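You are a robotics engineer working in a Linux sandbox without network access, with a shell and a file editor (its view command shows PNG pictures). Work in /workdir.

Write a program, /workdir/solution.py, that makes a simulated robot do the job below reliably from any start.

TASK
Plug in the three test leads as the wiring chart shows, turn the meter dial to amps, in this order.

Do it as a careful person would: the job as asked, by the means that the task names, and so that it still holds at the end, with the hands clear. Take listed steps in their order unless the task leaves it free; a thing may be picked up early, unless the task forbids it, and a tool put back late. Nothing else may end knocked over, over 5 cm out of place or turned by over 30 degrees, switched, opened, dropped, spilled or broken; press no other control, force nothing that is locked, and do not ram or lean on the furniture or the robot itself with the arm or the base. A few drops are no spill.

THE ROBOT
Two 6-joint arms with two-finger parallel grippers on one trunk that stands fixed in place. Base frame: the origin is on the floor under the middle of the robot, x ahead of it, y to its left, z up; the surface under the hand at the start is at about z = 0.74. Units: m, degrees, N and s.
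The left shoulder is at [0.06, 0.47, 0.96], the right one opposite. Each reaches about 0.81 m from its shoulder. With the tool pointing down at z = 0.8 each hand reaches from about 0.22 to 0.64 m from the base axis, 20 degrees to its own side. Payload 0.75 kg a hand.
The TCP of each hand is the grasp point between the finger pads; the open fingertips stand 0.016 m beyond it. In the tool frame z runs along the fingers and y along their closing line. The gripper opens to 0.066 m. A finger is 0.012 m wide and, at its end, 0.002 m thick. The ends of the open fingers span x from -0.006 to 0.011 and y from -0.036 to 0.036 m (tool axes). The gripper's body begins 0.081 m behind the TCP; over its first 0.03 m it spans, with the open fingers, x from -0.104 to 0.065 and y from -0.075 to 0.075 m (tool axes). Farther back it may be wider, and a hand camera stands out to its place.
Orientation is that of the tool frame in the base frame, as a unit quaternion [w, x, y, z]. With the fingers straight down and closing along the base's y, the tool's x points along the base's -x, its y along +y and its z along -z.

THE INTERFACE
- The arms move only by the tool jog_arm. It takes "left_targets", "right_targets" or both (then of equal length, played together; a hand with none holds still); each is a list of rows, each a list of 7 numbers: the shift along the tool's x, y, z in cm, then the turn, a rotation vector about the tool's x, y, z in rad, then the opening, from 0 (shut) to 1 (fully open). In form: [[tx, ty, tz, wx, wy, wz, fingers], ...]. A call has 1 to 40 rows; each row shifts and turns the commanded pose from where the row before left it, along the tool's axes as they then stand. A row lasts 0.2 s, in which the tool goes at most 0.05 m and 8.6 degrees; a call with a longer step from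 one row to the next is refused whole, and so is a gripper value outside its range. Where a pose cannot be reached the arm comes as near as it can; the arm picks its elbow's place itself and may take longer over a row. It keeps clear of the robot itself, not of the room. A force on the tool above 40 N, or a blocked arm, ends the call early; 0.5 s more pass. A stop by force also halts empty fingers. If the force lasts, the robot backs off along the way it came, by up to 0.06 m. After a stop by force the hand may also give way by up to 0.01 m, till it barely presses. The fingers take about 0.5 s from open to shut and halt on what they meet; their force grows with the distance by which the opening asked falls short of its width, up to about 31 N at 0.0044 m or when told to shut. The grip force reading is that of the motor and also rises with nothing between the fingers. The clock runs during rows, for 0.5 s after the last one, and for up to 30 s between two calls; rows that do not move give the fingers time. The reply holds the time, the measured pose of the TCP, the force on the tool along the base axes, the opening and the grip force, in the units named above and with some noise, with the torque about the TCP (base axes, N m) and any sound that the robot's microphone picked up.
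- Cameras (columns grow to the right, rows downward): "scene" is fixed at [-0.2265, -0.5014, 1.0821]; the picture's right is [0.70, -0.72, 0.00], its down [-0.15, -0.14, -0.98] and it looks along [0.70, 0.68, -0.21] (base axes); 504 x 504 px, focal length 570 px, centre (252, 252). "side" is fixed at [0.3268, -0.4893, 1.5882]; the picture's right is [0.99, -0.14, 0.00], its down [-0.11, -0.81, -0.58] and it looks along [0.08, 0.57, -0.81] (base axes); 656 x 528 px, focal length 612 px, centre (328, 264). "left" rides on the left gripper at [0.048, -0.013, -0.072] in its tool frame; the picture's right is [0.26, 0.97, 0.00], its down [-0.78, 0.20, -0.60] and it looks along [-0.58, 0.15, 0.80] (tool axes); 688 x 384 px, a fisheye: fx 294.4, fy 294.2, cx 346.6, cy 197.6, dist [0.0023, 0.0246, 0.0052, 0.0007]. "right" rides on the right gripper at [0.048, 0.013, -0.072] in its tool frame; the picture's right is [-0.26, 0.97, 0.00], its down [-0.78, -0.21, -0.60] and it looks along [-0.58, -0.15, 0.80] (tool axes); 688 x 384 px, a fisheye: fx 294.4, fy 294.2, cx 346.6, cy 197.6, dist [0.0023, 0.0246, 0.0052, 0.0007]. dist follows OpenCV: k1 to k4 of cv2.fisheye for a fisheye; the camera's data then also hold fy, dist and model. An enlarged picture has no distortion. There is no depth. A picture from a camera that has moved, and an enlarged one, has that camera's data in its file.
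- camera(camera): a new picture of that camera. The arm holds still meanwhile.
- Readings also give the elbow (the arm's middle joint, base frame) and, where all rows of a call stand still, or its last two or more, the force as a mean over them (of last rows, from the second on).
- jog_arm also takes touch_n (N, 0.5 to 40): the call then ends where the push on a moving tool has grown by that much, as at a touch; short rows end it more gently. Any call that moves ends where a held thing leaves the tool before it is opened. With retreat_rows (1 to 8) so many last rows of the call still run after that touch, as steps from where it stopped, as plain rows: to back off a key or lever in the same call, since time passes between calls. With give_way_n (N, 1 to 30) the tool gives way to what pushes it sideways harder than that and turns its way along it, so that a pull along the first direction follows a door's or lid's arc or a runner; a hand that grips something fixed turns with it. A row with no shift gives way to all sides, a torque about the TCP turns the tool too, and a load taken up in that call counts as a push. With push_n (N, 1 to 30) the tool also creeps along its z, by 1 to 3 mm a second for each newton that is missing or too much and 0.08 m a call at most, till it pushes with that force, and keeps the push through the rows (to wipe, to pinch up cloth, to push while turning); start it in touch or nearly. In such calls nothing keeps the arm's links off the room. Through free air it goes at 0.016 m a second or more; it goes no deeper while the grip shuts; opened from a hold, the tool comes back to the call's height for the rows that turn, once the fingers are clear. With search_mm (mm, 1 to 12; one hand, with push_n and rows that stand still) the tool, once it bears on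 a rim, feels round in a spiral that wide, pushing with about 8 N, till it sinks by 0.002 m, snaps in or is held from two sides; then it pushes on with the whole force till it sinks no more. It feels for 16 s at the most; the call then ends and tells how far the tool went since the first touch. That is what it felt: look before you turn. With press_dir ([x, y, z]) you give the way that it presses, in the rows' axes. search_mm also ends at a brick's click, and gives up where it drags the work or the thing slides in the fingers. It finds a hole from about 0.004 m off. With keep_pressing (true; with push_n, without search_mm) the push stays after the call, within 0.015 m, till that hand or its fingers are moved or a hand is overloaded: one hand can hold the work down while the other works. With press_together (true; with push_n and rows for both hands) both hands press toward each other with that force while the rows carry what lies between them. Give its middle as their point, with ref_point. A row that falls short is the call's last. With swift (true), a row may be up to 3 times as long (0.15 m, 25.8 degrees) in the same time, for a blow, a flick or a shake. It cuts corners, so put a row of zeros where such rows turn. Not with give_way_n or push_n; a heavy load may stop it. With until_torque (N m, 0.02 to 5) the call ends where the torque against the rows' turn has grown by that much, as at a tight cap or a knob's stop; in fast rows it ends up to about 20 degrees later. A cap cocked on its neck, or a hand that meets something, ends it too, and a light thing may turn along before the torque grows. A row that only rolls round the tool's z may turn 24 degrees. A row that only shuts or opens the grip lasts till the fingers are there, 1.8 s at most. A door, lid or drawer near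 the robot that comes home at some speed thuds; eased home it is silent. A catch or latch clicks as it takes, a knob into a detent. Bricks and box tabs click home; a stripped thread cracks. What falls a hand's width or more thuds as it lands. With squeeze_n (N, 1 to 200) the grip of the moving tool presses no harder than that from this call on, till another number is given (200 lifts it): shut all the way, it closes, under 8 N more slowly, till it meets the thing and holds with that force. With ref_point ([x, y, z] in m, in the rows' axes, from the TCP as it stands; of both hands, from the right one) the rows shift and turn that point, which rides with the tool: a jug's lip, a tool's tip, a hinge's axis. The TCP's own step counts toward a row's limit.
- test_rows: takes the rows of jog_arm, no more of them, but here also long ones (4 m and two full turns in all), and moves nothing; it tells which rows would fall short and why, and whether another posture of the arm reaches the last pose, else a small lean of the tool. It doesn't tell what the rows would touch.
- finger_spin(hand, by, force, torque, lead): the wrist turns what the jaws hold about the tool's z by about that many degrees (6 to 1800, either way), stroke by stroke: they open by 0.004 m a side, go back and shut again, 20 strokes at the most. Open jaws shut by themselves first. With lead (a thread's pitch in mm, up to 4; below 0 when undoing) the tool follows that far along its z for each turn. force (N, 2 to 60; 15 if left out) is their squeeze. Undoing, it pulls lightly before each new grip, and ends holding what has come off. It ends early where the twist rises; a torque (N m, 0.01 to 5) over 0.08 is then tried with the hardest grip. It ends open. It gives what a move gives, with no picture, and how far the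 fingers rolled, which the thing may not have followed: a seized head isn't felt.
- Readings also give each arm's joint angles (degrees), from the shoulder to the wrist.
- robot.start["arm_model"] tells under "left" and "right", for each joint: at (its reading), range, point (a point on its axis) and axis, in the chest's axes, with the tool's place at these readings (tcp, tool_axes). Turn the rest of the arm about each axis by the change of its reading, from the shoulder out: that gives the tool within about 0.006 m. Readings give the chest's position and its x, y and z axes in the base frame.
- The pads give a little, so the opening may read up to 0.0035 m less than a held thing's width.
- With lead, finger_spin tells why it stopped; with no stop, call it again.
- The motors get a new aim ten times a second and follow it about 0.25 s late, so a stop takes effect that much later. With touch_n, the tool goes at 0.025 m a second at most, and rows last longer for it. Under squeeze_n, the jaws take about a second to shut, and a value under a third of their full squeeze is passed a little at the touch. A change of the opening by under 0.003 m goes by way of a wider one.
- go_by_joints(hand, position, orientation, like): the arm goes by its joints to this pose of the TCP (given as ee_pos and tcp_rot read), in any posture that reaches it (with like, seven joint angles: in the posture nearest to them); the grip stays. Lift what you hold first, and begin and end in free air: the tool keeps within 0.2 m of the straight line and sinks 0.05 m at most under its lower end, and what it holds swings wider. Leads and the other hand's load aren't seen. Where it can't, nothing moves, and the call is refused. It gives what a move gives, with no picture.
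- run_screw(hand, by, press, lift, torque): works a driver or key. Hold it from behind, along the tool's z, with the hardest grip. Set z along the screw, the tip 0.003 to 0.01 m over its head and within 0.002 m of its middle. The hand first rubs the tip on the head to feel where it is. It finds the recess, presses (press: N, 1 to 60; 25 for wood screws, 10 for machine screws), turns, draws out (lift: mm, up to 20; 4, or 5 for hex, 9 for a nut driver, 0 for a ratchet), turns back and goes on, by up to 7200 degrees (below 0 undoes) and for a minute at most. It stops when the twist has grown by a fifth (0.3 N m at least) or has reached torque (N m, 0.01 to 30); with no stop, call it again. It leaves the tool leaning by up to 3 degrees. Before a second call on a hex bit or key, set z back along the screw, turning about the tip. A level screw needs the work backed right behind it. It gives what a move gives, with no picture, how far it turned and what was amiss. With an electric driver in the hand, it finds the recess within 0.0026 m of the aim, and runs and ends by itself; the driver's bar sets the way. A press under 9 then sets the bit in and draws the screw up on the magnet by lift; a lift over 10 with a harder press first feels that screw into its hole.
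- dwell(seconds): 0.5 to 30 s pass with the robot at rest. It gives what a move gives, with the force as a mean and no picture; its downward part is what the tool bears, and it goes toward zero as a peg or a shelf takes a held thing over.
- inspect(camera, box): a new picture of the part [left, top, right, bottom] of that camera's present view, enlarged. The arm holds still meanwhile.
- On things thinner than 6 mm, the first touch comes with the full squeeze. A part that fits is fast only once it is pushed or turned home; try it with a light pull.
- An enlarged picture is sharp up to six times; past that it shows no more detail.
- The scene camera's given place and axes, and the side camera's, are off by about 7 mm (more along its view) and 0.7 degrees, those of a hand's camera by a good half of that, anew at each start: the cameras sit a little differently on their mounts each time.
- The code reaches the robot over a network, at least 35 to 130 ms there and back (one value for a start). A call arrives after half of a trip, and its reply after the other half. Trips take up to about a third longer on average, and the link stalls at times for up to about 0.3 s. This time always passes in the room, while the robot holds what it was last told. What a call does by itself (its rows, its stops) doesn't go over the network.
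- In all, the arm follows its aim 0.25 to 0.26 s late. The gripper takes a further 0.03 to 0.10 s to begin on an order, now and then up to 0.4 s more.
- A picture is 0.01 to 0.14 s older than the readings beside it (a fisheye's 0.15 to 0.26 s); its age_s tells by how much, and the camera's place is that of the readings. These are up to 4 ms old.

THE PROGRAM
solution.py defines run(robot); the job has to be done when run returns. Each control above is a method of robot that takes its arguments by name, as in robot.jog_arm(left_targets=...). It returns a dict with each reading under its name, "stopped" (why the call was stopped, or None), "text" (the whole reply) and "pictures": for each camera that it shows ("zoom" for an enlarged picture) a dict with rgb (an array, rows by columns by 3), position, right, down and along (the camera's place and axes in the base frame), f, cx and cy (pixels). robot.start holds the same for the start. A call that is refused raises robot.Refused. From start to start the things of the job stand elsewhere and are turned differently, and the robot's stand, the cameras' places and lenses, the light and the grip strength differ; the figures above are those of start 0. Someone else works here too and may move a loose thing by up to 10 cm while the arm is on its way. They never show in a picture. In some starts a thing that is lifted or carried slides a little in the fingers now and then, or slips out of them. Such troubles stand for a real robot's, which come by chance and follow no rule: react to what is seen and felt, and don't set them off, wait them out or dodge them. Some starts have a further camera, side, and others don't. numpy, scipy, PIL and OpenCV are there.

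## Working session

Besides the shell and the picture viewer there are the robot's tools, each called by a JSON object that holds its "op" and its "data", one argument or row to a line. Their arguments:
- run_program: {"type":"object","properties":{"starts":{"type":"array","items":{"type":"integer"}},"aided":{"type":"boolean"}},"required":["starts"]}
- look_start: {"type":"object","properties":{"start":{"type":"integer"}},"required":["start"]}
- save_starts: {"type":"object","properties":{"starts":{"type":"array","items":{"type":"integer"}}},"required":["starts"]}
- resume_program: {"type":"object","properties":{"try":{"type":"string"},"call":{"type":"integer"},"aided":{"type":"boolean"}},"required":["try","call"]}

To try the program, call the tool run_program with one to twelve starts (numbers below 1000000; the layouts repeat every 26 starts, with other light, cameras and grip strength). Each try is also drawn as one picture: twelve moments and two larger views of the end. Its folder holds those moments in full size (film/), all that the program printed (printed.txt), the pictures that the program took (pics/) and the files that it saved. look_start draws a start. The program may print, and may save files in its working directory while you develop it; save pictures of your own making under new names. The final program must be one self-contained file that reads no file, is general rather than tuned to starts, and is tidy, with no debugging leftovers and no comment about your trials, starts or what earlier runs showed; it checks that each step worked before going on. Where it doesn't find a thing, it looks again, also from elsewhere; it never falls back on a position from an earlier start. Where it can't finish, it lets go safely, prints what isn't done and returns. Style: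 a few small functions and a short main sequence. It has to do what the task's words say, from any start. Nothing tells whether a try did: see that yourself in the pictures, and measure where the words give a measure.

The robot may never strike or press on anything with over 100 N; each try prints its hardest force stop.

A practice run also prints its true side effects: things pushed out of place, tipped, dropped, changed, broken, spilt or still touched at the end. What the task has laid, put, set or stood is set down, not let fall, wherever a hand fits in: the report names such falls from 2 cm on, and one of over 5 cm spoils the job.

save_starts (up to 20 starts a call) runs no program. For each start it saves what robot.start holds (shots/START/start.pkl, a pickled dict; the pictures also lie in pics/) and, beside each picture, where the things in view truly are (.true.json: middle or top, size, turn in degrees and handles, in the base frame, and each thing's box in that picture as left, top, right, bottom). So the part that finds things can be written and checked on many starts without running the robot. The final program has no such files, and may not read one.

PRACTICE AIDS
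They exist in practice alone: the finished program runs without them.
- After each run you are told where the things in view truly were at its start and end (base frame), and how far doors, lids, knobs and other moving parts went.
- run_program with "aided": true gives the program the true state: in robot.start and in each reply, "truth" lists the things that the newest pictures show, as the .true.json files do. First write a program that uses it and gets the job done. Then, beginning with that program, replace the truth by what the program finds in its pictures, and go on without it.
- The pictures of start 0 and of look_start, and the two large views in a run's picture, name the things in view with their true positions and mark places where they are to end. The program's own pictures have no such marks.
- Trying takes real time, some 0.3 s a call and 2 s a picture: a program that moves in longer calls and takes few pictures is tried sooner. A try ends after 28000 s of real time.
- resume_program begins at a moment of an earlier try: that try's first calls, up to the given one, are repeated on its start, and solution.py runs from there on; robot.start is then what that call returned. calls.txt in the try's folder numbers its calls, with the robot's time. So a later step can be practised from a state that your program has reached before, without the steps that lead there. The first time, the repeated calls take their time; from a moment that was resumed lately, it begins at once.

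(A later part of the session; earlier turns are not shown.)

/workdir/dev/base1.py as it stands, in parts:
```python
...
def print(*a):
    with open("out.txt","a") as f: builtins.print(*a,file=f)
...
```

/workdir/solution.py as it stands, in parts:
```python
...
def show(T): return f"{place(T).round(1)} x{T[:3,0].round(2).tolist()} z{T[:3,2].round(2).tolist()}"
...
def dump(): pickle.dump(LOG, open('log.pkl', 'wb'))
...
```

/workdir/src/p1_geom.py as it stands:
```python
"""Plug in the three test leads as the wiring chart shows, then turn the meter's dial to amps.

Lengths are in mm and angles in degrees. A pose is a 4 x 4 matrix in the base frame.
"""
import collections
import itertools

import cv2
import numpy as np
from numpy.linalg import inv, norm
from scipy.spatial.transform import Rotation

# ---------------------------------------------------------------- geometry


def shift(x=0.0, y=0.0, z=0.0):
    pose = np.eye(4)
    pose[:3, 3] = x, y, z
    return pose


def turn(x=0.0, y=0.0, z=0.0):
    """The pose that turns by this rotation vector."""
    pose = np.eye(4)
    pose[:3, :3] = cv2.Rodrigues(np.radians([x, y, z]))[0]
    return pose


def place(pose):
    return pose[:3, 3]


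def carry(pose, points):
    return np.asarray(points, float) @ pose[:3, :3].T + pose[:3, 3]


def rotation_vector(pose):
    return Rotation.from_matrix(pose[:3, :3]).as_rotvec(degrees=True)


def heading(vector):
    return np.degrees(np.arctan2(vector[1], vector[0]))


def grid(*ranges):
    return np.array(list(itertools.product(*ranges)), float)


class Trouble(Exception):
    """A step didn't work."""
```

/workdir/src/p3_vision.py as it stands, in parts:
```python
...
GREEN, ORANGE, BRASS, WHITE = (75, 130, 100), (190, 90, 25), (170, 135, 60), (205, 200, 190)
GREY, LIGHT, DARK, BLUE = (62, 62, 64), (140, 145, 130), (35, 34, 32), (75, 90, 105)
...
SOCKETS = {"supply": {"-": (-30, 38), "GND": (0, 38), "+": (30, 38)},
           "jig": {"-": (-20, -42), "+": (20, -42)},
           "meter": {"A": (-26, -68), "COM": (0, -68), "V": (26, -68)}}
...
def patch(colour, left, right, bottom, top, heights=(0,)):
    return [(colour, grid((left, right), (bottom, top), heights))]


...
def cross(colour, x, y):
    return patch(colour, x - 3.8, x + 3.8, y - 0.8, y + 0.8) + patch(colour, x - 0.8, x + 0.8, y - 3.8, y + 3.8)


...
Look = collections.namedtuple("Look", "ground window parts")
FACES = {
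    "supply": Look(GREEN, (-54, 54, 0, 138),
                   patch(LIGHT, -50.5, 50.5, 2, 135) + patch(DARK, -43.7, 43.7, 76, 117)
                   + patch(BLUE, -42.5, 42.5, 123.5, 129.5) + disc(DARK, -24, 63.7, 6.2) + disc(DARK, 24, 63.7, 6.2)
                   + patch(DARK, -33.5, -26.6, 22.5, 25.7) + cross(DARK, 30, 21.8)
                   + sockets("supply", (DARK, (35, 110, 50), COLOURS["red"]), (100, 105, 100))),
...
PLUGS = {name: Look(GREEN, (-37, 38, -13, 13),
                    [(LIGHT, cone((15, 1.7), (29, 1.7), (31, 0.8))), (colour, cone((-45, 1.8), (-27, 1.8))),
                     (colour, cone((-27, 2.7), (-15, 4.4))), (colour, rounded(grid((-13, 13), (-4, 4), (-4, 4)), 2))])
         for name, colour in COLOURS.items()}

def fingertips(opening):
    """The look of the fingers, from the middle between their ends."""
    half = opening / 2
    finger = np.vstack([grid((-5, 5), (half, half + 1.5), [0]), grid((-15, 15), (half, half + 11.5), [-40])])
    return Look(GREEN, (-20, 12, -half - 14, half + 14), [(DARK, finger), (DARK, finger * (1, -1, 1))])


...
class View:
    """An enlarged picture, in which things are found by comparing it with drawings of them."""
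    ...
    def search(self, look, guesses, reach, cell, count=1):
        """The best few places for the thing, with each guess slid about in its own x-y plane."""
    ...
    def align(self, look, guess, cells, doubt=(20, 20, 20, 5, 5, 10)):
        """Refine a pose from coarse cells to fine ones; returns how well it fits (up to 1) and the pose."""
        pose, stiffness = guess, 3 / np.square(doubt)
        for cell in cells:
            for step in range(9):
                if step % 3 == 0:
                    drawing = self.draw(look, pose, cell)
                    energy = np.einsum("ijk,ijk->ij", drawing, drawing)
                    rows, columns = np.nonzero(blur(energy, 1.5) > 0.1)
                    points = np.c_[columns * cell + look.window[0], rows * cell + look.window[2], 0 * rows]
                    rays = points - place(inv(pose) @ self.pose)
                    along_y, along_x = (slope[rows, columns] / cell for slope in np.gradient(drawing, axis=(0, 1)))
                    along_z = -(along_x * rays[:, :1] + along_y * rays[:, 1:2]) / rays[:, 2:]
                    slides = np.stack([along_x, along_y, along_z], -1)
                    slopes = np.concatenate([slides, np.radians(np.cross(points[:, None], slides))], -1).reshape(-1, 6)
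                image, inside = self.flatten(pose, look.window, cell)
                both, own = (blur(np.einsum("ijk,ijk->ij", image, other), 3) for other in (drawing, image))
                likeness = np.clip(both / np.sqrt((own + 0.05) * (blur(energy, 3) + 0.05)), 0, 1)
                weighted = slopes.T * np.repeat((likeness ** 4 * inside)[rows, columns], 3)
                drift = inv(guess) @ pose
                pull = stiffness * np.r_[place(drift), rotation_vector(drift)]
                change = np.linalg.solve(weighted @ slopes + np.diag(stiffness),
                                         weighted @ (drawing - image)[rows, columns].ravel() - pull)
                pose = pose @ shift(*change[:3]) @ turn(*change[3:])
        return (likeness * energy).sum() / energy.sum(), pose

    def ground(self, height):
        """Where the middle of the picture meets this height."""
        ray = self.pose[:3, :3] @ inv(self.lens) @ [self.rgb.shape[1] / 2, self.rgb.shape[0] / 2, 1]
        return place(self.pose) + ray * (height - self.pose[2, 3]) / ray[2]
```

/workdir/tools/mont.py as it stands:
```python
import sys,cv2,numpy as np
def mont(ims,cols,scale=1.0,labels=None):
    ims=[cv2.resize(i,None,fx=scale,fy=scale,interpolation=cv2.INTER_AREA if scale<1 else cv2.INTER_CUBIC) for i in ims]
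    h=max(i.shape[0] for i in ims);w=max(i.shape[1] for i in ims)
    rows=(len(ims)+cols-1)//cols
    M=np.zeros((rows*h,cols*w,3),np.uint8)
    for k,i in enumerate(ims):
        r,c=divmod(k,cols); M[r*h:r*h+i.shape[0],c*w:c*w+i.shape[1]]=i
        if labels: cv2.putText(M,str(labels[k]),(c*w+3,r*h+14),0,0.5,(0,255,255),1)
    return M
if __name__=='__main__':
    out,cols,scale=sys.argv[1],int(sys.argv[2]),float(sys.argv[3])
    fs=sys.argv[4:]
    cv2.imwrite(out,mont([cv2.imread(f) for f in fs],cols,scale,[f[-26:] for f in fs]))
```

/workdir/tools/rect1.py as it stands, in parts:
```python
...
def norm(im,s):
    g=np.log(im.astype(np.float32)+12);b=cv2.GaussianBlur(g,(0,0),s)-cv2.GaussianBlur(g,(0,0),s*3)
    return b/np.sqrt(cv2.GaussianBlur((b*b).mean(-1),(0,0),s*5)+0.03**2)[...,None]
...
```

View /workdir/v/a.png

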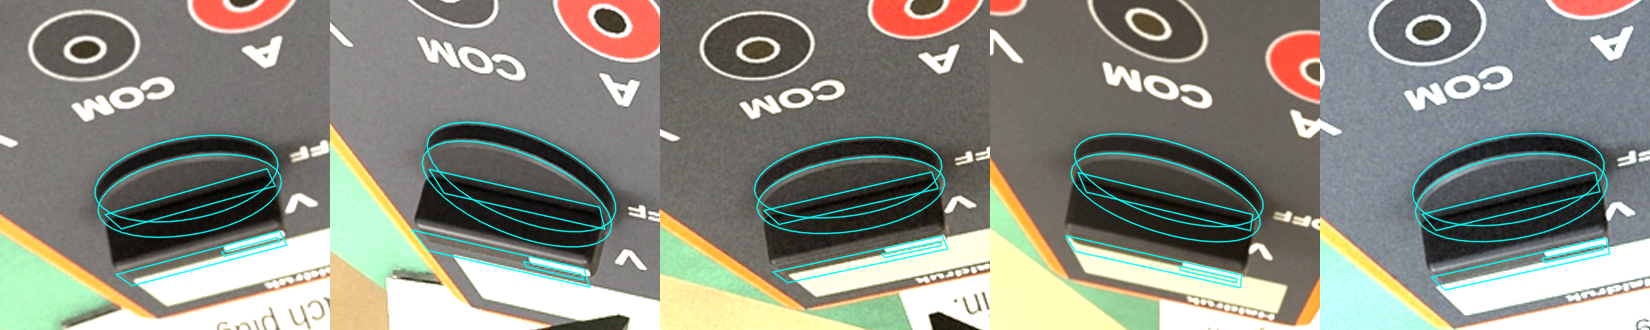

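```bash
cd /workdir && cat > src/p2_arm.py <<'E'
# ---------------------------------------------------------------- the arms

UPPER_ARM, FOREARM, HAND, ELBOW_BEND = 305.8, 300.0, 199.8, 11.23
JOINT_RANGE = np.array([[-60, -100, 20, -173, 6, -173], [120, 68.5, 175, 173, 124, 173]])
JOINT_RESERVE = np.array([5, 5, 20, 14, 10, 14])
FRICTION_LAG = np.array([[-0.15, -1.5, -0.4, -0.3, -0.3, -0.3], [0.15, 0.7, 0.4, 0.3, 0.3, 0.3]])
FULL_OPENING = 66.0


class Arm:
    """One arm, commanded joint by joint so that each joint's friction can be allowed for."""

    def __init__(self, robot, side):
        self.robot, self.side = robot, side
        self.sign = 1 if side == "right" else -1
        self.shoulder = np.array([60.0, -470.0 * self.sign, 960.0])
        self.lag = FRICTION_LAG.copy()  # command minus joint, while it moves backwards and forwards
        self.way = np.zeros(6)  # the way in which each joint moved last
        self.tilt = np.eye(3)  # the hand's true attitude against its reading
        self.read(robot.start)
        self.command, self.opening = self.joints, self.width

    def forward(self, joints, as_read=False):
        waist, shoulder, elbow, twist, pitch, roll = joints
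        pose = (shift(*self.shoulder) @ turn(z=self.sign * waist) @ turn(y=shoulder + ELBOW_BEND)
                @ shift(z=UPPER_ARM) @ turn(y=elbow - ELBOW_BEND - 90) @ shift(x=FOREARM)
                @ turn(x=self.sign * twist) @ turn(y=pitch + 90) @ turn(z=self.sign * roll) @ shift(z=HAND))
        return pose if as_read else tilted(pose, self.tilt)

    def inverse(self, pose):
        pose = tilted(pose, self.tilt.T)
        wrist = place(pose) - HAND * pose[:3, 2] - self.shoulder
        span = np.clip(norm(wrist), 50, UPPER_ARM + FOREARM - 0.01)
        rise = np.degrees(np.arcsin(wrist[2] / norm(wrist)))
        upper, fore = (np.degrees(np.arccos((a * a + span * span - b * b) / (2 * a * span)))
                       for a, b in ((UPPER_ARM, FOREARM), (FOREARM, UPPER_ARM)))
        shoulder = 90 - rise - upper - ELBOW_BEND
        hand = turn(y=rise - fore) @ turn(z=-heading(wrist)) @ pose
        return np.array([self.sign * heading(wrist), shoulder, fore - rise + 90 - shoulder,
                         self.sign * heading([-hand[2, 2], hand[1, 2]]),
                         np.degrees(np.arccos(np.clip(hand[0, 2], -1, 1))),
                         self.sign * heading([-hand[0, 0], hand[0, 1]])])

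    def jacobian(self, joints, held=np.eye(4)):
        """Shift and turn of a held frame for one degree of each joint."""
        pose = self.forward(joints) @ held
        moved = [self.forward(joints + change) @ held for change in np.eye(6) * 0.01]
        spins = [(other[:3, :3] @ pose[:3, :3].T)[[2, 0, 1], [1, 2, 0]] for other in moved]
        return np.c_[[place(other) - place(pose) for other in moved], np.degrees(spins)].T / 0.01

    def slack(self, pose):
        """How far the joints stay from their limits at this pose; below zero if it is out of easy reach."""
        joints = self.inverse(pose)
        return (np.minimum(joints - JOINT_RANGE[0], JOINT_RANGE[1] - joints) - JOINT_RESERVE).min()

    def level(self, seen, true):
        """Learn the hand's tilt from a known direction; returns the correction for what was seen."""
        fix = turn(*np.degrees(np.cross(seen, true) / norm(seen) / norm(true)))
        fix = shift(*place(self.pose)) @ fix @ shift(*-place(self.pose))
        self.tilt, self.pose = fix[:3, :3] @ self.tilt, fix @ self.pose
        return fix

    def forget_tilt(self):
        self.tilt, self.pose = np.eye(3), tilted(self.pose, self.tilt.T)

    def read(self, reply):
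        attitude = Rotation.from_quat(np.roll(reply[self.side + "_tcp_rot"], -1)).as_matrix()
        self.pose = tilted(shift(*np.multiply(reply[self.side + "_ee_pos"], 1000)), self.tilt @ attitude)
        self.joints = self.inverse(self.pose)
        self.force = np.array(reply[self.side + "_wrist_force"])
        self.width = reply[self.side + "_width"] * 1000
        self.words = reply["text"]

    def play(self, commands, rest=1):
        """Send joint commands as rows, with some rows of rest after them."""
        poses = [self.forward(self.command, as_read=True)]
        for command in commands:
            jump = inv(poses[-1]) @ self.forward(command, as_read=True)
            count = int(max(norm(place(jump)) / 45, norm(rotation_vector(jump)) / 7.5)) + 1
            poses += [self.forward(joints, as_read=True) for joints in np.linspace(self.command, command, count + 1)[1:]]
            self.command = command
        steps = [inv(a) @ b for a, b in zip(poses, poses[1:])] + [np.eye(4)] * rest
        rows = np.array([[*place(step) / 10, *np.radians(rotation_vector(step)), min(self.opening / FULL_OPENING, 1)]
                         for step in steps]).tolist()
        for first in range(0, len(rows), 40):
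            reply = self.robot.jog_arm(**{self.side + "_targets": rows[first:first + 40]})
            self.read(reply)
            if reply["stopped"]:
                self.command, self.way = self.joints, np.zeros(6)
                raise Trouble(f"the {self.side} arm was stopped")

    def grip(self, opening):
        self.opening = opening
        self.play([])

    def relax(self):
        """Stop pressing on whatever the hand touches."""
        self.way = np.zeros(6)
        self.play([self.joints + self.lag.mean(0)], rest=0)

    def lead(self):
        """By how much the commands must lead the joints to keep them moving their present way."""
        return np.where(self.way == 0, self.lag.mean(0), np.where(self.way < 0, *self.lag))

    def line(self, start, goal, step=30):
        """Joints along a straight path of the fingers, while the wrist's joints turn evenly."""
        first, last = self.inverse(start), self.inverse(goal)
        count = int(max(norm(place(goal) - place(start)) / step, norm(last - first) / 7)) + 1
        path = []
        for part in np.linspace(0, 1, count + 1)[1:]:
            joints = first + part * (last - first)
            point = place(start) + part * (place(goal) - place(start))
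            slope = self.jacobian(joints)[:3, :3]
            for _ in range(4):
                miss = point - place(self.forward(joints))
                joints[:3] += np.linalg.solve(slope.T @ slope + 0.3 * np.eye(3), slope.T @ miss)
                joints = np.clip(joints, *JOINT_RANGE)
            path.append(joints)
        return path

    def move(self, *goals, step=30):
        """Go through these poses in straight lines, in free air."""
        commands, before = [], self.joints
        for start, goal in zip([self.pose, *goals], goals):
            for joints in self.line(start, goal, step):
                self.way = np.where(abs(joints - before) > 0.1, np.sign(joints - before), self.way)
                commands.append(joints + self.lead())
                before = joints
        self.play(commands)
        lag = np.clip(self.command - self.joints, FRICTION_LAG - 0.8, FRICTION_LAG + 0.8)
        self.lag = np.where([self.way < 0, self.way > 0], lag, self.lag)
        say("   lag", (self.command - self.joints).round(2).tolist(), "miss", place(self.pose) - place(goals[-1]))  #D

    def nudge(self, held, goal, axis):
        """Bring a held frame close to the goal, most of all across the axis, reversing few joints."""
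        pose = self.pose @ held
        weight = np.eye(6) * 0.5
        weight[:3, :3] = 2 * np.eye(3) - 1.3 * np.outer(axis, axis)
        miss = weight @ np.r_[place(goal) - place(pose), rotation_vector(goal @ inv(pose))]
        slope = weight @ self.jacobian(self.joints, held)
        doubt = (0.2 * np.ptp(FRICTION_LAG, axis=0) * norm(slope, axis=0)) ** 2
        choices = [np.linalg.solve(part.T @ part + 0.02 * np.eye(6), part.T @ miss)
                   for part in slope * grid(*[(0, 1)] * 6)[:, None]]
        change = min(choices, key=lambda c: norm(slope @ c - miss) ** 2 + doubt @ (c * self.way < 0))
        turning = (change != 0) & (np.sign(change) != self.way)
        lead = self.lead()
        self.way = np.where(turning, np.sign(change), self.way)
        self.play([self.command + self.lead() - lead + change], rest=0)

    def strain(self, held):
        """How far the commanded place of a held frame lies beyond where it has got to."""
        return place(self.forward(self.command - self.lead()) @ held) - place(self.pose @ held)


E
python3 - <<'E'
s=open('/workdir/src/p1_geom.py').read()
s=s.replace('''def carry(''','''def tilted(pose, rotation):
    """The pose turned on the spot."""
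    pose = pose.copy()
    pose[:3, :3] = rotation @ pose[:3, :3]
    return pose


def raised(pose, height):
    return shift(z=max(0, height - pose[2, 3])) @ pose


def distance(first, second):
    return norm(place(first) - place(second))


def carry(''')
open('/workdir/src/p1_geom.py','w').write(s)
s=open('/workdir/src/p3_vision.py').read()
s=s.replace('''

def fingertips(''','''DIAL = Look(DARK, (-19, 19, -12, 12), patch(WHITE, 5, 18, -1.5, 1.5))
SOCKET_ROWS = {"supply": (-46, 46, 14, 74), "jig": (-46, 46, -56, -28), "meter": (-46, 46, -89, -56)}


def fingertips(''')
s=s.replace("return (likeness * energy).sum() / energy.sum(), pose","return (likeness * energy).sum() / (energy * (0.5 + 0.5 * inside)).sum(), pose")
open('/workdir/src/p3_vision.py','w').write(s)
E
cat > src/p4_bench.py <<'E'
# ---------------------------------------------------------------- the bench, and how to reach things on it

TABLE = 740.0
UP = np.array([0.0, 0.0, 1.0])
BODIES = {"supply": ((-52, 0, -180), (52, 140, 0)), "jig": ((-48, -60, -30), (48, 60, 2)),
          "meter": ((-47, -91, -36), (47, 91, 2))}
STAND = ((-500, -420, 0), (166, 420, 825))
DIAL_TOP = shift(0, -12, 17)
PIN_TIP, PIN_LENGTH = shift(31), 16
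HAND_POINTS = np.vstack(
    [grid((-x, x), (-y, y), [z]) for x, y, z in ((6, 11, 14), (11, 16, 0), (16, 20, -15), (21, 27, -30), (28, 37, -52))]
    + [grid((-20, 5, 30), range(-75, 76, 15), (-78, -103)), grid((40, 64), (-26, -9, 9, 26), (-73, -100)),
       grid((-108, -75, -45), (-21, 21), (-98, -130)), grid((-35, 35), (-35, 35), (-150, -200, -240))])
HAND_MARGINS = 0.06 * norm(HAND_POINTS - (0, 0, 14), axis=1)

Plug = collections.namedtuple("Plug", "score colour pose")


def grasp(lean, side=0, flip=0):
    """The tool's pose on a plug whose pin points along x: it leans over the cable, so that its camera sees the pin."""
    return shift(-5) @ turn(z=flip) @ turn(x=side) @ turn(y=-lean) @ turn(x=180) @ shift(z=-10 - abs(lean) / 12)


def above(tool, plug, height):
    """The tool drawn back from a lying plug, which stays in sight between the fingers."""
    upward = tool[:3, :3].T @ plug[:3, 2]
    back = np.array([max(upward[0], 0.15), 0, upward[2]])
    return tool @ shift(*back * height / norm(back))


class Bench:
    """Where the devices and the loose plugs were last seen, and which sockets are filled."""

    def __init__(self):
        self.faces, self.plugs, self.filled = {}, [], set()

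    def socket(self, device, name, bearing=0):
        """The frame of a socket's mouth, with x into the hole and z towards the hand."""
        return self.faces[device] @ shift(*SOCKETS[device][name]) @ turn(z=bearing) @ turn(y=90)

    def clearance(self, tool):
        boxes = [(np.eye(4), STAND)] + [(face, BODIES[device]) for device, face in self.faces.items()]
        boxes += [(self.socket(*socket), ((-65, -6, -6), (0, 6, 6))) for socket in self.filled]
        gaps = []
        for pose, (low, high) in boxes:
            points = carry(inv(pose) @ tool, HAND_POINTS)
            outside = np.maximum(low - points, points - high)
            gaps.append(norm(np.maximum(outside, 0), axis=1) + np.minimum(outside.max(1), 0) - HAND_MARGINS)
        return np.min(gaps)

    def ease(self, arm, tool, *approach):
        """Above zero if the arm can work at this pose, and the higher the more room it has."""
        slack = arm.slack(tool)
        return slack if slack < 0 else min(15, 2 * slack, *map(self.clearance, (tool, *approach)))

    def ease_of_picking(self, arm, plug, hold):
        return self.ease(arm, plug @ hold, *(above(plug @ hold, plug, height) for height in (40, 80)))

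    def best_bearing(self, arm, socket, hold):
        """From which side of a socket the hand works best; returns the merit and the bearing."""
        middle, span = (90, 30) if socket[0] == "supply" else (-90, 100)
        options = [(-np.inf, middle)]
        for offset in range(-span, span + 1, 10):
            seated = self.socket(*socket, middle + offset) @ shift(PIN_LENGTH) @ inv(PIN_TIP)
            ease = min(self.ease(arm, seated @ hold), self.ease(arm, seated @ shift(-50, 0, 15) @ hold) + 5)
            if ease > 0:
                options.append((ease - 7 * abs(offset) / span, middle + offset))
        return max(options)

    def plan_plugging(self, arms, plug, socket):
        """An arm and a hold with which the plug can be both picked up and pushed in, if there are any."""
        options = []
        for arm, lean in itertools.product(arms, (40, 33, 26)):
            merit = self.best_bearing(arm, socket, grasp(lean))[0] + 0.6 * lean
            for side in (0, -7, 7, -14, 14):
                ease = self.ease_of_picking(arm, plug, grasp(lean, side))
                if ease > 0 and np.isfinite(merit):
                    options.append((merit + ease - 0.6 * abs(side), arm, grasp(lean, side)))
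        return max(options, key=lambda option: option[0])[1:] if options else None

    def free_spots(self, plug, anchor):
        """Poses on the clear part of the table, the handiest first."""
        front = min(self.socket(device, name)[0, 3] for device in SOCKETS for name in SOCKETS[device])
        right, left = self.faces["meter"][1, 3] - 90, self.faces["supply"][1, 3] + 100
        others = [other.pose for other in self.plugs if distance(other.pose, plug) > 20]
        spots = []
        for x, y, swing in grid(np.arange(290, max(front - 60, 330), 25), np.arange(right, left, 25), range(-180, 180, 15)):
            spot = shift(x, y, TABLE + 6) @ turn(z=heading(plug[:, 0]) + swing)
            crowding = max([0] + [70 - distance(spot, other) for other in others])
            if anchor is None or 110 < distance(spot, anchor) < 340:
                spots.append((distance(spot, plug) / 25 + abs(swing) / 6 + crowding / 2, spot))
        return sorted(spots, key=lambda spot: spot[0])

    def plan_shifting(self, arms, plug, socket, anchor):
        """An arm, a hold and a spot for laying a plug where it can be taken up properly."""
        able = [arm for arm in arms if np.isfinite(self.best_bearing(arm, socket, grasp(40))[0])]
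        handy = list(itertools.islice(((cost, spot) for cost, spot in self.free_spots(plug, anchor)
                                       if any(arm.slack(spot @ grasp(40)) > 8 and self.clearance(spot @ grasp(40)) > 25
                                              for arm in able)), 150))
        holds = [(self.ease_of_picking(arm, plug, grasp(*how)), abs(how[1]), arm, grasp(*how))
                 for arm in arms for how in grid(range(-26, 41, 13), range(-33, 34, 11), (0, 180))]
        holds = sorted((hold for hold in holds if hold[0] > 0), key=lambda hold: 0.4 * hold[1] - hold[0])
        options = []
        for ease, side, arm, hold in holds[:40]:
            for cost, spot in handy:
                if self.ease(arm, spot @ hold) > 4:
                    options.append((ease - 0.4 * side - cost, arm, hold, spot))
                    break
        if not options:
            raise Trouble("a plug lies out of reach")
        return max(options, key=lambda option: option[0])[1:]


E
cat > src/p5_job.py <<'E'
# ---------------------------------------------------------------- looking and getting about

WIDE, CLOSE = [186, 0, 506, 320], [216, 50, 476, 310]
FINGERTIPS = shift(2.5, 0, 16)
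FLAT = (20, 20, 20, 0.5, 0.5, 20)


class Hand(Arm):
    """An arm with its camera, at work on the bench."""

    def __init__(self, robot, side, bench):
        super().__init__(robot, side)
        self.bench, self.other = bench, None
        self.rest_pose = shift(260, -400 * self.sign, 1050) @ turn(y=180)
        self.mount, self.mount_score = None, 0.45

    def see(self, box):
        view = View(self.robot.inspect(camera=self.side, box=box)["pictures"]["zoom"])
        if self.mount_score < 0.7 and self.width > 40:
            self.find_mount(view)
        if self.mount is not None:
            view.pose = self.pose @ self.mount
        note(pose=view.pose, tool=self.pose)  #D
        return view

    def find_mount(self, view):
        """Work out where the camera truly sits, from where it sees the fingertips."""
        look = fingertips(self.width)
        guesses = [self.pose @ FINGERTIPS @ shift(-0.55 * z, 0, z) for z in range(-12, 13, 4)]
        score, tips = view.align(look, view.search(look, guesses, 14, 0.8)[0], (0.8, 0.3), (20, 20, 20, 0.05, 0.05, 0.5))
        say("mount", self.side, round(score, 2), place(inv(self.pose @ FINGERTIPS) @ tips))  #D
        if score > self.mount_score:
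            self.mount, self.mount_score = FINGERTIPS @ inv(tips) @ view.pose, score

    def travel(self, goal, *onward):
        """Go to the goal, high enough to clear what stands on the way, with the other arm out of it."""
        if goal is not self.rest_pose:
            self.other.park()
        for height in max(self.pose[2, 3], goal[2, 3]) + np.arange(0, 200, 30):
            stops = [raised(self.pose, height), raised(goal, height)]
            if height > 990 or all(self.bench.clearance(self.forward(joints)) > 25 for joints in self.line(*stops)):
                break
        self.move(*[stop for stop, end in zip(stops, (self.pose, goal)) if distance(stop, end) > 1], goal, *onward)

    def park(self):
        if distance(self.pose, self.rest_pose) > 30:
            self.travel(self.rest_pose)

    def look_at(self, point, slant=0):
        """Look down at a point of the bench, and note the devices and the loose plugs that show."""
        self.forget_tilt()
        self.opening = FULL_OPENING
        target = shift(*point[:2], TABLE + 20) @ turn(z=0.7 * heading(point[:2] - self.shoulder[:2]))
        poses = [target @ turn(y=195 - tilt) @ shift(78, 20 * self.sign, -230) for tilt in range(slant, 66, 5)]
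        self.travel(next((pose for pose in poses if self.slack(pose) > 0), poses[-1]))
        view = self.see(WIDE)
        faces = sorted(((*find_face(view, device), device) for device in FACES), key=lambda found: -found[0])
        faces = {device: pose for score, pose, device in faces if score > 0.5}
        fix = next((self.level(upright(device, pose), UP) for device, pose in faces.items()), np.eye(4))
        view.pose = fix @ view.pose
        self.bench.faces.update({device: standing(device, fix @ pose) for device, pose in faces.items()})
        plugs = find_plugs(view)
        self.bench.plugs = plugs + [old for old in self.bench.plugs if not any(
            new.colour == old.colour and distance(new.pose, old.pose) < 60 for new in plugs)]
        self.forget_tilt()
        say("LOOK", self.side, point[:2], {d: brief(self.bench.faces[d]) for d in faces}, [f"{p.colour} {p.score:.2f} {brief(p.pose)}" for p in plugs])  #D
        return plugs


def upright(device, face):
    return face[:3, 1 if device == "supply" else 2]


def standing(device, face):
    """The nearest pose in which the device stands flat on the table."""
    pose = shift(*place(face)[:2], TABLE) @ turn(z=heading(face[:, 0]))
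    return pose @ (turn(x=90) if device == "supply" else shift(z=-BODIES[device][0][2]))


def find_face(view, device):
    if device == "supply":
        guesses = [shift(*view.ground(TABLE + 70)) @ turn(z=yaw) @ turn(x=90) @ shift(0, -70, depth)
                   for yaw in range(-150, -29, 15) for depth in range(-160, 161, 40)]
    else:
        guesses = [shift(*view.ground(TABLE - BODIES[device][0][2])) @ turn(z=yaw) for yaw in range(-160, -19, 5)]
    return view.align(FACES[device], view.search(FACES[device], guesses, 180, 3)[0], (3, 1.5, 0.8), (20, 20, 20, 10, 10, 10))


def find_plugs(view):
    guesses = [shift(*view.ground(TABLE + 6)) @ turn(z=yaw) for yaw in range(0, 360, 12)]
    fits = [(view.align(look, guess, (1.5, 0.8), FLAT), colour)
            for colour, look in PLUGS.items() for guess in view.search(look, guesses, 190, 2, count=5)]
    plugs = []
    for (score, pose), colour in sorted(fits, key=lambda fit: -fit[0][0]):
        if score > 0.55 and all(distance(pose, plug.pose) > 18 for plug in plugs):
            plugs.append(Plug(score, colour, pose))
    return plugs


def nearest(hands, point):
    return min(hands, key=lambda hand: norm(hand.shoulder[:2] - point[:2]))


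def sweep(hands, hints=()):
    """Look at the hinted places, and then over the whole bench; yields the plugs of each look."""
    places = [*hints, *grid([370], (330, 190, 50, -50, -190, -330)), *grid([490, 270], (-350, -200, -30, 120, 260, 400))]
    for slant in (10, 0, 35):
        for point in places:
            yield nearest(hands, point).look_at(point, slant)


def find_devices(hands, bench):
    for slant, x, y in grid((25, 40), (540, 620), (190, 20, -170, -300, -60, 320)):
        if len(bench.faces) == len(FACES):
            return
        nearest(hands, (x, y)).look_at(np.array([x, y]), int(slant))
    raise Trouble("a device wasn't found")


def find_plug(hands, bench, colour):
    """The leftmost loose plug of a lead, freshly seen."""
    hints = sorted((place(plug.pose) for plug in bench.plugs if plug.colour == colour), key=lambda point: -point[1])
    for plugs in sweep(hands, hints):
        found = [plug for plug in plugs if plug.colour == colour]
        if found:
            return max(found, key=lambda plug: plug.pose[1, 3])
    raise Trouble(f"no loose {colour} plug was found")


# ---------------------------------------------------------------- handling plugs


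def sight_plug(hand, colour, guess, reach):
    view, look = hand.see(CLOSE), PLUGS[colour]
    guesses = [guess @ turn(z=yaw) for yaw in range(-20, 21, 10)]
    score, pose = view.align(look, view.search(look, guesses, reach, 1.2)[0], (1.2, 0.6, 0.3), FLAT)
    say("sight", colour, round(score, 2), brief(pose), place(inv(guess) @ pose), rotation_vector(inv(guess) @ pose))  #D
    note(plug=pose, colour=colour)  #D
    if score < 0.35:
        raise Trouble(f"the {colour} plug isn't where it was seen")
    return pose


def pick_up(hand, plug, hold):
    """Take a lying plug; returns its pose in the tool's frame."""
    hand.bench.plugs = [other for other in hand.bench.plugs if other is not plug]
    hand.opening = 56
    height = next((h for h in range(100, 160, 15) if hand.bench.clearance(above(plug.pose @ hold, plug.pose, h)) > 20), 160)
    hand.travel(above(plug.pose @ hold, plug.pose, height))
    first, start = sight_plug(hand, plug.colour, plug.pose, 45), place(hand.pose)
    hand.opening = 30
    hand.move(above(first @ hold, first, height - 15), above(first @ hold, first, 30))
    pose = sight_plug(hand, plug.colour, first, 14)
    way = place(hand.pose) - start
    pose = shift(*place(hand.level(place(first) - place(pose) + way, way) @ pose)) @ turn(z=heading(pose[:, 0]))
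    say("tilt", rotation_vector(hand.tilt))  #D
    hand.opening = 24
    hand.move(above(pose @ hold, pose, 14), step=10)
    for height in (7, -1.5):
        hand.nudge(np.eye(4), above(pose @ hold, pose, height), UP)
    say("at plug", place(inv(pose) @ hand.pose @ inv(hold)), "strain", hand.strain(np.eye(4)))  #D
    pose = sight_plug(hand, plug.colour, pose, 6)
    hand.grip(0)
    held = shift(*place(inv(hand.pose) @ pose) * (1, 0, 1))
    held[:3, :3] = grasp(np.degrees(np.arcsin(hand.pose[:3, 2] @ pose[:3, 0])))[:3, :3].T
    hand.move(above(hand.pose, pose, 40), step=15)
    check_grip(hand)
    view = hand.see(CLOSE)
    score, seen = view.align(PLUGS[plug.colour], hand.pose @ held, (1.0, 0.5, 0.25), (10, 1, 0.2, 0.5, 0.2, 2))
    say("in hand", round(score, 2), place(inv(hand.pose @ held) @ seen), rotation_vector(inv(hand.pose @ held) @ seen), "vs plan", place(hold @ held), rotation_vector(hold @ held))  #D
    note(plug=seen, colour=plug.colour)  #D
    held = inv(hand.pose) @ seen
    hand.move(above(hand.pose, pose, 50))
    hand.forget_tilt()
    return held


def check_grip(hand):
    if not 8 < hand.width < 16:
        raise Trouble("the plug isn't in the fingers")


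def lay_down(hand, held, spot):
    tool = spot @ inv(held)
    hand.travel(above(tool, spot, 60), above(tool, spot, 12))
    for _ in range(8):
        hand.nudge(np.eye(4), shift(z=-5) @ hand.pose, UP)
        if hand.strain(np.eye(4))[2] < -3:
            break
    hand.relax()
    hand.grip(24)
    hand.move(above(hand.pose, spot, 90))


def sight_socket(hand, socket, bearing, reach):
    """Find the socket from close by, level the hand by its device, and return the frame of its mouth."""
    device, bench = socket[0], hand.bench
    view, look, face = hand.see(WIDE), FACES[device]._replace(window=SOCKET_ROWS[device]), bench.faces[device]
    if reach:
        row = shift(y=SOCKETS[device][socket[1]][1])
        guesses = [face @ row @ shift(z=z) @ turn(z=yaw) @ inv(row) for yaw in (-6, 0, 6) for z in range(-18, 19, 6)]
        face = view.search(look, guesses, reach, 1.2)[0]
    score, face = view.align(look, face, (1.2, 0.6, 0.3))
    if score < 0.35:
        raise Trouble(f"the {device} isn't where it was seen")
    note(face=face, socket=socket)  #D
    old = bench.socket(*socket, bearing)  #D
    bench.faces[device] = hand.level(upright(device, face), UP) @ face
    say("socket", round(score, 2), "moved", place(inv(old) @ bench.socket(*socket, bearing)), "tilt", rotation_vector(hand.tilt))  #D
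    return bench.socket(*socket, bearing)


def push_in(hand, pin, mouth):
    """Feed the pin into the socket; true once it has snapped home, false if it bears on the rim."""
    target = mouth
    for _ in range(18):
        depth, *aside = place(inv(mouth) @ hand.pose @ pin)
        if depth > 0:
            target = mouth @ shift(0, *aside)
        hand.nudge(pin, target @ shift(depth + (2.5 if depth < 4 else 3.5)), mouth[:3, 0])
        depth, strain = place(inv(mouth) @ hand.pose @ pin)[0], hand.strain(pin) @ mouth[:3, 0]
        say("push", place(inv(mouth) @ hand.pose @ pin), rotation_vector(inv(mouth) @ hand.pose @ pin), "strain", hand.strain(pin) @ mouth[:3, :3], "F", -hand.force @ mouth[:3, :3])  #D
        if "snap" in hand.words:
            return True
        if strain > (4.5 if depth < 5 else 12) or depth > 22:
            return False
    return False


def plug_in(hand, held, socket):
    bench = hand.bench
    bearing = bench.best_bearing(hand, socket, inv(held))[1]
    pin, mouth = held @ PIN_TIP, bench.socket(*socket, bearing)
    say("INSERT", socket, hand.side, "bearing", bench.best_bearing(hand, socket, inv(held)))  #D
    hand.travel(mouth @ shift(-70, 0, 55) @ inv(pin), mouth @ shift(-38, 0, 20) @ inv(pin))
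    check_grip(hand)
    mouth = sight_socket(hand, socket, bearing, 40)
    for attempt in range(5):
        hand.move(mouth @ shift(-20) @ inv(pin), mouth @ shift(-11) @ inv(pin), step=10)
        hand.nudge(pin, mouth @ shift(-7) @ np.eye(4), mouth[:3, 0])
        check_grip(hand)
        mouth = sight_socket(hand, socket, bearing, 0)
        note(pin=pin)  #D
        done = push_in(hand, pin, mouth)
        seen = sight_socket(hand, socket, bearing, 0)
        note(pin=pin, done=done)  #D
        say("RESULT", socket, attempt, done, "pin at", place(inv(seen) @ hand.pose @ pin), rotation_vector(inv(seen) @ hand.pose @ pin))  #D
        hand.relax()
        if done:
            bench.filled.add(socket)
            hand.grip(19)
            hand.move(hand.pose @ shift(z=-30), shift(z=40) @ hand.pose @ shift(z=-70), step=12)
            hand.forget_tilt()
            return
        eye, tip = (place(inv(seen) @ hand.pose @ frame) for frame in (hand.mount, pin))
        touch = eye + (tip - eye) * eye[0] / (eye[0] - tip[0])
        say("touch", touch, touch - tip)  #D
        if norm(touch - tip) < 7:
            pin[:3, 3] = carry(inv(hand.pose) @ seen, tip + 0.7 * (touch - tip))
        hand.move(shift(*-seen[:3, 0] * (8 + tip[0])) @ hand.pose, step=6)
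    raise Trouble(f"the plug didn't go into {socket[0]} {socket[1]}")


def connect(hands, bench, colour):
    """Do the next thing that a lead needs: plug in a loose end, or lay it where it can be taken."""
    sockets = [socket for socket in WIRING[colour] if socket not in bench.filled]
    anchor = next((bench.socket(*socket) for socket in WIRING[colour] if socket in bench.filled), None)
    plug = find_plug(hands, bench, colour)
    socket = sockets[0 if plug.pose[1, 0] > 0 else -1]
    plan = bench.plan_plugging(hands, plug.pose, socket)
    if plan:
        hand, hold = plan
        say("PICK", colour, brief(plug.pose), hand.side, "for", socket, "hold", hold[:3, 2].round(2).tolist())  #D
        plug_in(hand, pick_up(hand, plug, hold), socket)
    else:
        hand, hold, spot = bench.plan_shifting(hands, plug.pose, socket, anchor)
        say("SHIFT", colour, brief(plug.pose), hand.side, "to", brief(spot), "hold", hold[:3, 2].round(2).tolist(), hold[0, 0].round())  #D
        pick_up(hand, plug, hold)
        bench.plugs.append(plug._replace(pose=spot))
        lay_down(hand, inv(hold), spot)


# The wiring chart: each lead's sockets, the left one first.
WIRING = {"black": (("supply", "-"), ("jig", "-")),
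          "yellow": (("jig", "+"), ("meter", "COM")),
          "red": (("supply", "+"), ("meter", "A"))}


def run(robot):
    bench = Bench()
    hands = [Hand(robot, side, bench) for side in ("left", "right")]
    hands[0].other, hands[1].other = hands[::-1]
    find_devices(hands, bench)
    for colour in WIRING:
        for _ in range(5):
            if not bench.filled >= set(WIRING[colour]):
                mark(bench, hands)  #D
                connect(hands, bench, colour)
E
cat > src/dbg.py <<'E'

# ================================================================ development aids
import builtins, pickle, time, traceback
np.set_printoptions(precision=1, suppress=True, linewidth=200)
LOG = []; SPY = []
def say(*a):
    with open("out.txt", "a") as f: builtins.print(*a, file=f)
def note(**k): LOG[-1].update({a: np.array(b) if isinstance(b, np.ndarray) else b for a, b in k.items()})
def brief(T): return "(%d %d %d|%d)" % (*place(T).round(), heading(T[:, 0]))
def mark(bench, hands):
    say("MARK", SPY[0].n, 't', SPY[0].last['time'])
    pickle.dump((bench.__dict__, [{k: v for k, v in h.__dict__.items() if k not in ('robot', 'bench', 'other')} for h in hands]), open(f'state{SPY[0].n}.pkl', 'wb'))
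class Spy:
    def __init__(s, robot):
        s.r = robot; s.Refused = robot.Refused; s.n = 0; s.t0 = time.time(); SPY.append(s)
        s.start = s.last = robot.start if 'time' in robot.start else robot.dwell(seconds=0.5)
    def __getattr__(s, name):
        def call(**k):
            r = getattr(s.r, name)(**k); s.n += 1
            if 'time' in r:
                s.last = r; d = 'left' if 'left_targets' in k else 'right'
                extra = [l for l in r['text'].split('\n') if l and not l.startswith(('time:', 'left_', 'right_', 'chest', 'left joints', 'right joints'))]
                say(f"   #{s.n} {d[0]}{len(k.get(d+'_targets',[]))} t={r['time']} rt={time.time()-s.t0:.0f} p={np.multiply(r[d+'_ee_pos'],1000)} q={np.delete(r[d+'_joint angles'],2).round().astype(int)} F={np.array(r[d+'_wrist_force'])} w={r[d+'_width']*1000:.1f}")
                if extra or r['stopped']: say(f"EVENT #{s.n}", r['stopped'] or '', extra)
            for key, p in r.get('pictures', {}).items():
                q = dict(p); q['rgb'] = None
                LOG.append(dict(n=s.n, key=key, args=k, pic=q, truth=r.get('truth'), state={a: b for a, b in s.last.items() if a not in ('pictures', 'text', 'truth')}))
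                say(f"   #{s.n} pic")
            return r
        return call
_run = run
def run(robot):
    try: _run(Spy(robot))
    except Exception: say("CRASH", traceback.format_exc()[-700:])
    finally:
        say("END t", SPY[0].last['time'], "rt", round(time.time() - SPY[0].t0)); pickle.dump(LOG, open('log.pkl', 'wb'))
E
cat > tools/build.sh <<'E'
cd /workdir; cat src/p[0-9]*.py src/dbg.py $@ > solution.py; python3 -c "import ast;ast.parse(open('solution.py').read())"
E
sh tools/build.sh
```

```text
(no output)
```

{"op": "run_program", "data": {
  "starts": [15],
  "aided": true
}}

```text
start 15: the program ran to its end; ended at 24 s after 8 calls; force stops 0; side effects: none; picture: runs/017_start15/film.png
truly, at the start (base frame, m): red test lead middle [0.28, -0.052, 0.743]; red banana plug middle [0.268, 0.209, 0.746], turned -82.0 degrees; red banana plug middle [0.291, -0.314, 0.746], turned -104.0 degrees; yellow test lead middle [0.33, 0.022, 0.743]; yellow banana plug middle [0.347, 0.218, 0.746], turned -78.0 degrees; yellow banana plug middle [0.313, -0.174, 0.746], turned -108.0 degrees; black test lead middle [0.402, 0.012, 0.743]; black banana plug middle [0.44, 0.226, 0.746], turned -87.0 degrees; black banana plug middle [0.365, -0.201, 0.746], turned -122.0 degrees; meter dial middle [0.522, -0.174, 0.782], turned to 0.0 degrees (shut 0.0, open 135.0); orange multimeter middle [0.534, -0.174, 0.758], turned -89.0 degrees; bench supply middle [0.59, 0.171, 0.81], turned -90.0 degrees; teal microscope camera middle [0.303, 0.348, 0.759], turned -84.0 degrees; test jig middle [0.572, -0.027, 0.759], turned -118.0 degrees
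truly, at the end (base frame, m): red test lead middle [0.28, -0.052, 0.743]; red banana plug middle [0.268, 0.209, 0.746], turned -82.0 degrees; red banana plug middle [0.291, -0.314, 0.746], turned -104.0 degrees; yellow test lead middle [0.33, 0.022, 0.743]; yellow banana plug middle [0.347, 0.218, 0.746], turned -78.0 degrees; yellow banana plug middle [0.313, -0.174, 0.746], turned -108.0 degrees; black test lead middle [0.402, 0.012, 0.743]; black banana plug middle [0.44, 0.226, 0.746], turned -87.0 degrees; black banana plug middle [0.365, -0.201, 0.746], turned -122.0 degrees; meter dial middle [0.522, -0.174, 0.782], turned to 0.0 degrees (shut 0.0, open 135.0); orange multimeter middle [0.534, -0.174, 0.758], turned -89.0 degrees; teal microscope camera middle [0.303, 0.348, 0.759], turned -84.0 degrees; test jig middle [0.572, -0.027, 0.759], turned -118.0 degrees; red column knob middle [0.303, 0.417, 0.748], turned -90.0 degrees; short spacer middle [0.303, 0.485, 0.751], turned -97.0 degrees; rubber eye cup middle [0.372, 0.372, 0.747], turned -90.0 degrees
truly, parts that move: meter dial turns from 0 (shut) to 135 (open) degrees: 0 at the start, 0 to 0 on the way, 0 at the end
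```

```bash
cd /workdir && D=$(ls -d runs/* | tail -1); grep -v "^   " $D/out.txt | cut -c1-260 | head -90
```

```text
mount left 0.8 [-0.9 -3.8  2.7]
LOOK left [540. 190.] {'supply': '(504 175 740|-87)'} ['black 0.69 (442 226 744|82)']
LOOK left [540.  20.] {'jig': '(580 -22 770|-115)', 'supply': '(498 172 740|-87)'} []
mount right 0.63 [ 5.9 -4.6 -1.6]
LOOK right [ 540. -170.] {'meter': '(531 -168 776|-87)'} []
MARK 8 t 24.2
CRASH Traceback (most recent call last):
  File "solution.py", line 839, in run
  File "solution.py", line 805, in run
  File "solution.py", line 818, in mark
_pickle.PicklingError: Can't pickle <class '<run_path>.Plug'>: import of module '<run_path>' failed

END t 24.2 rt 23
```

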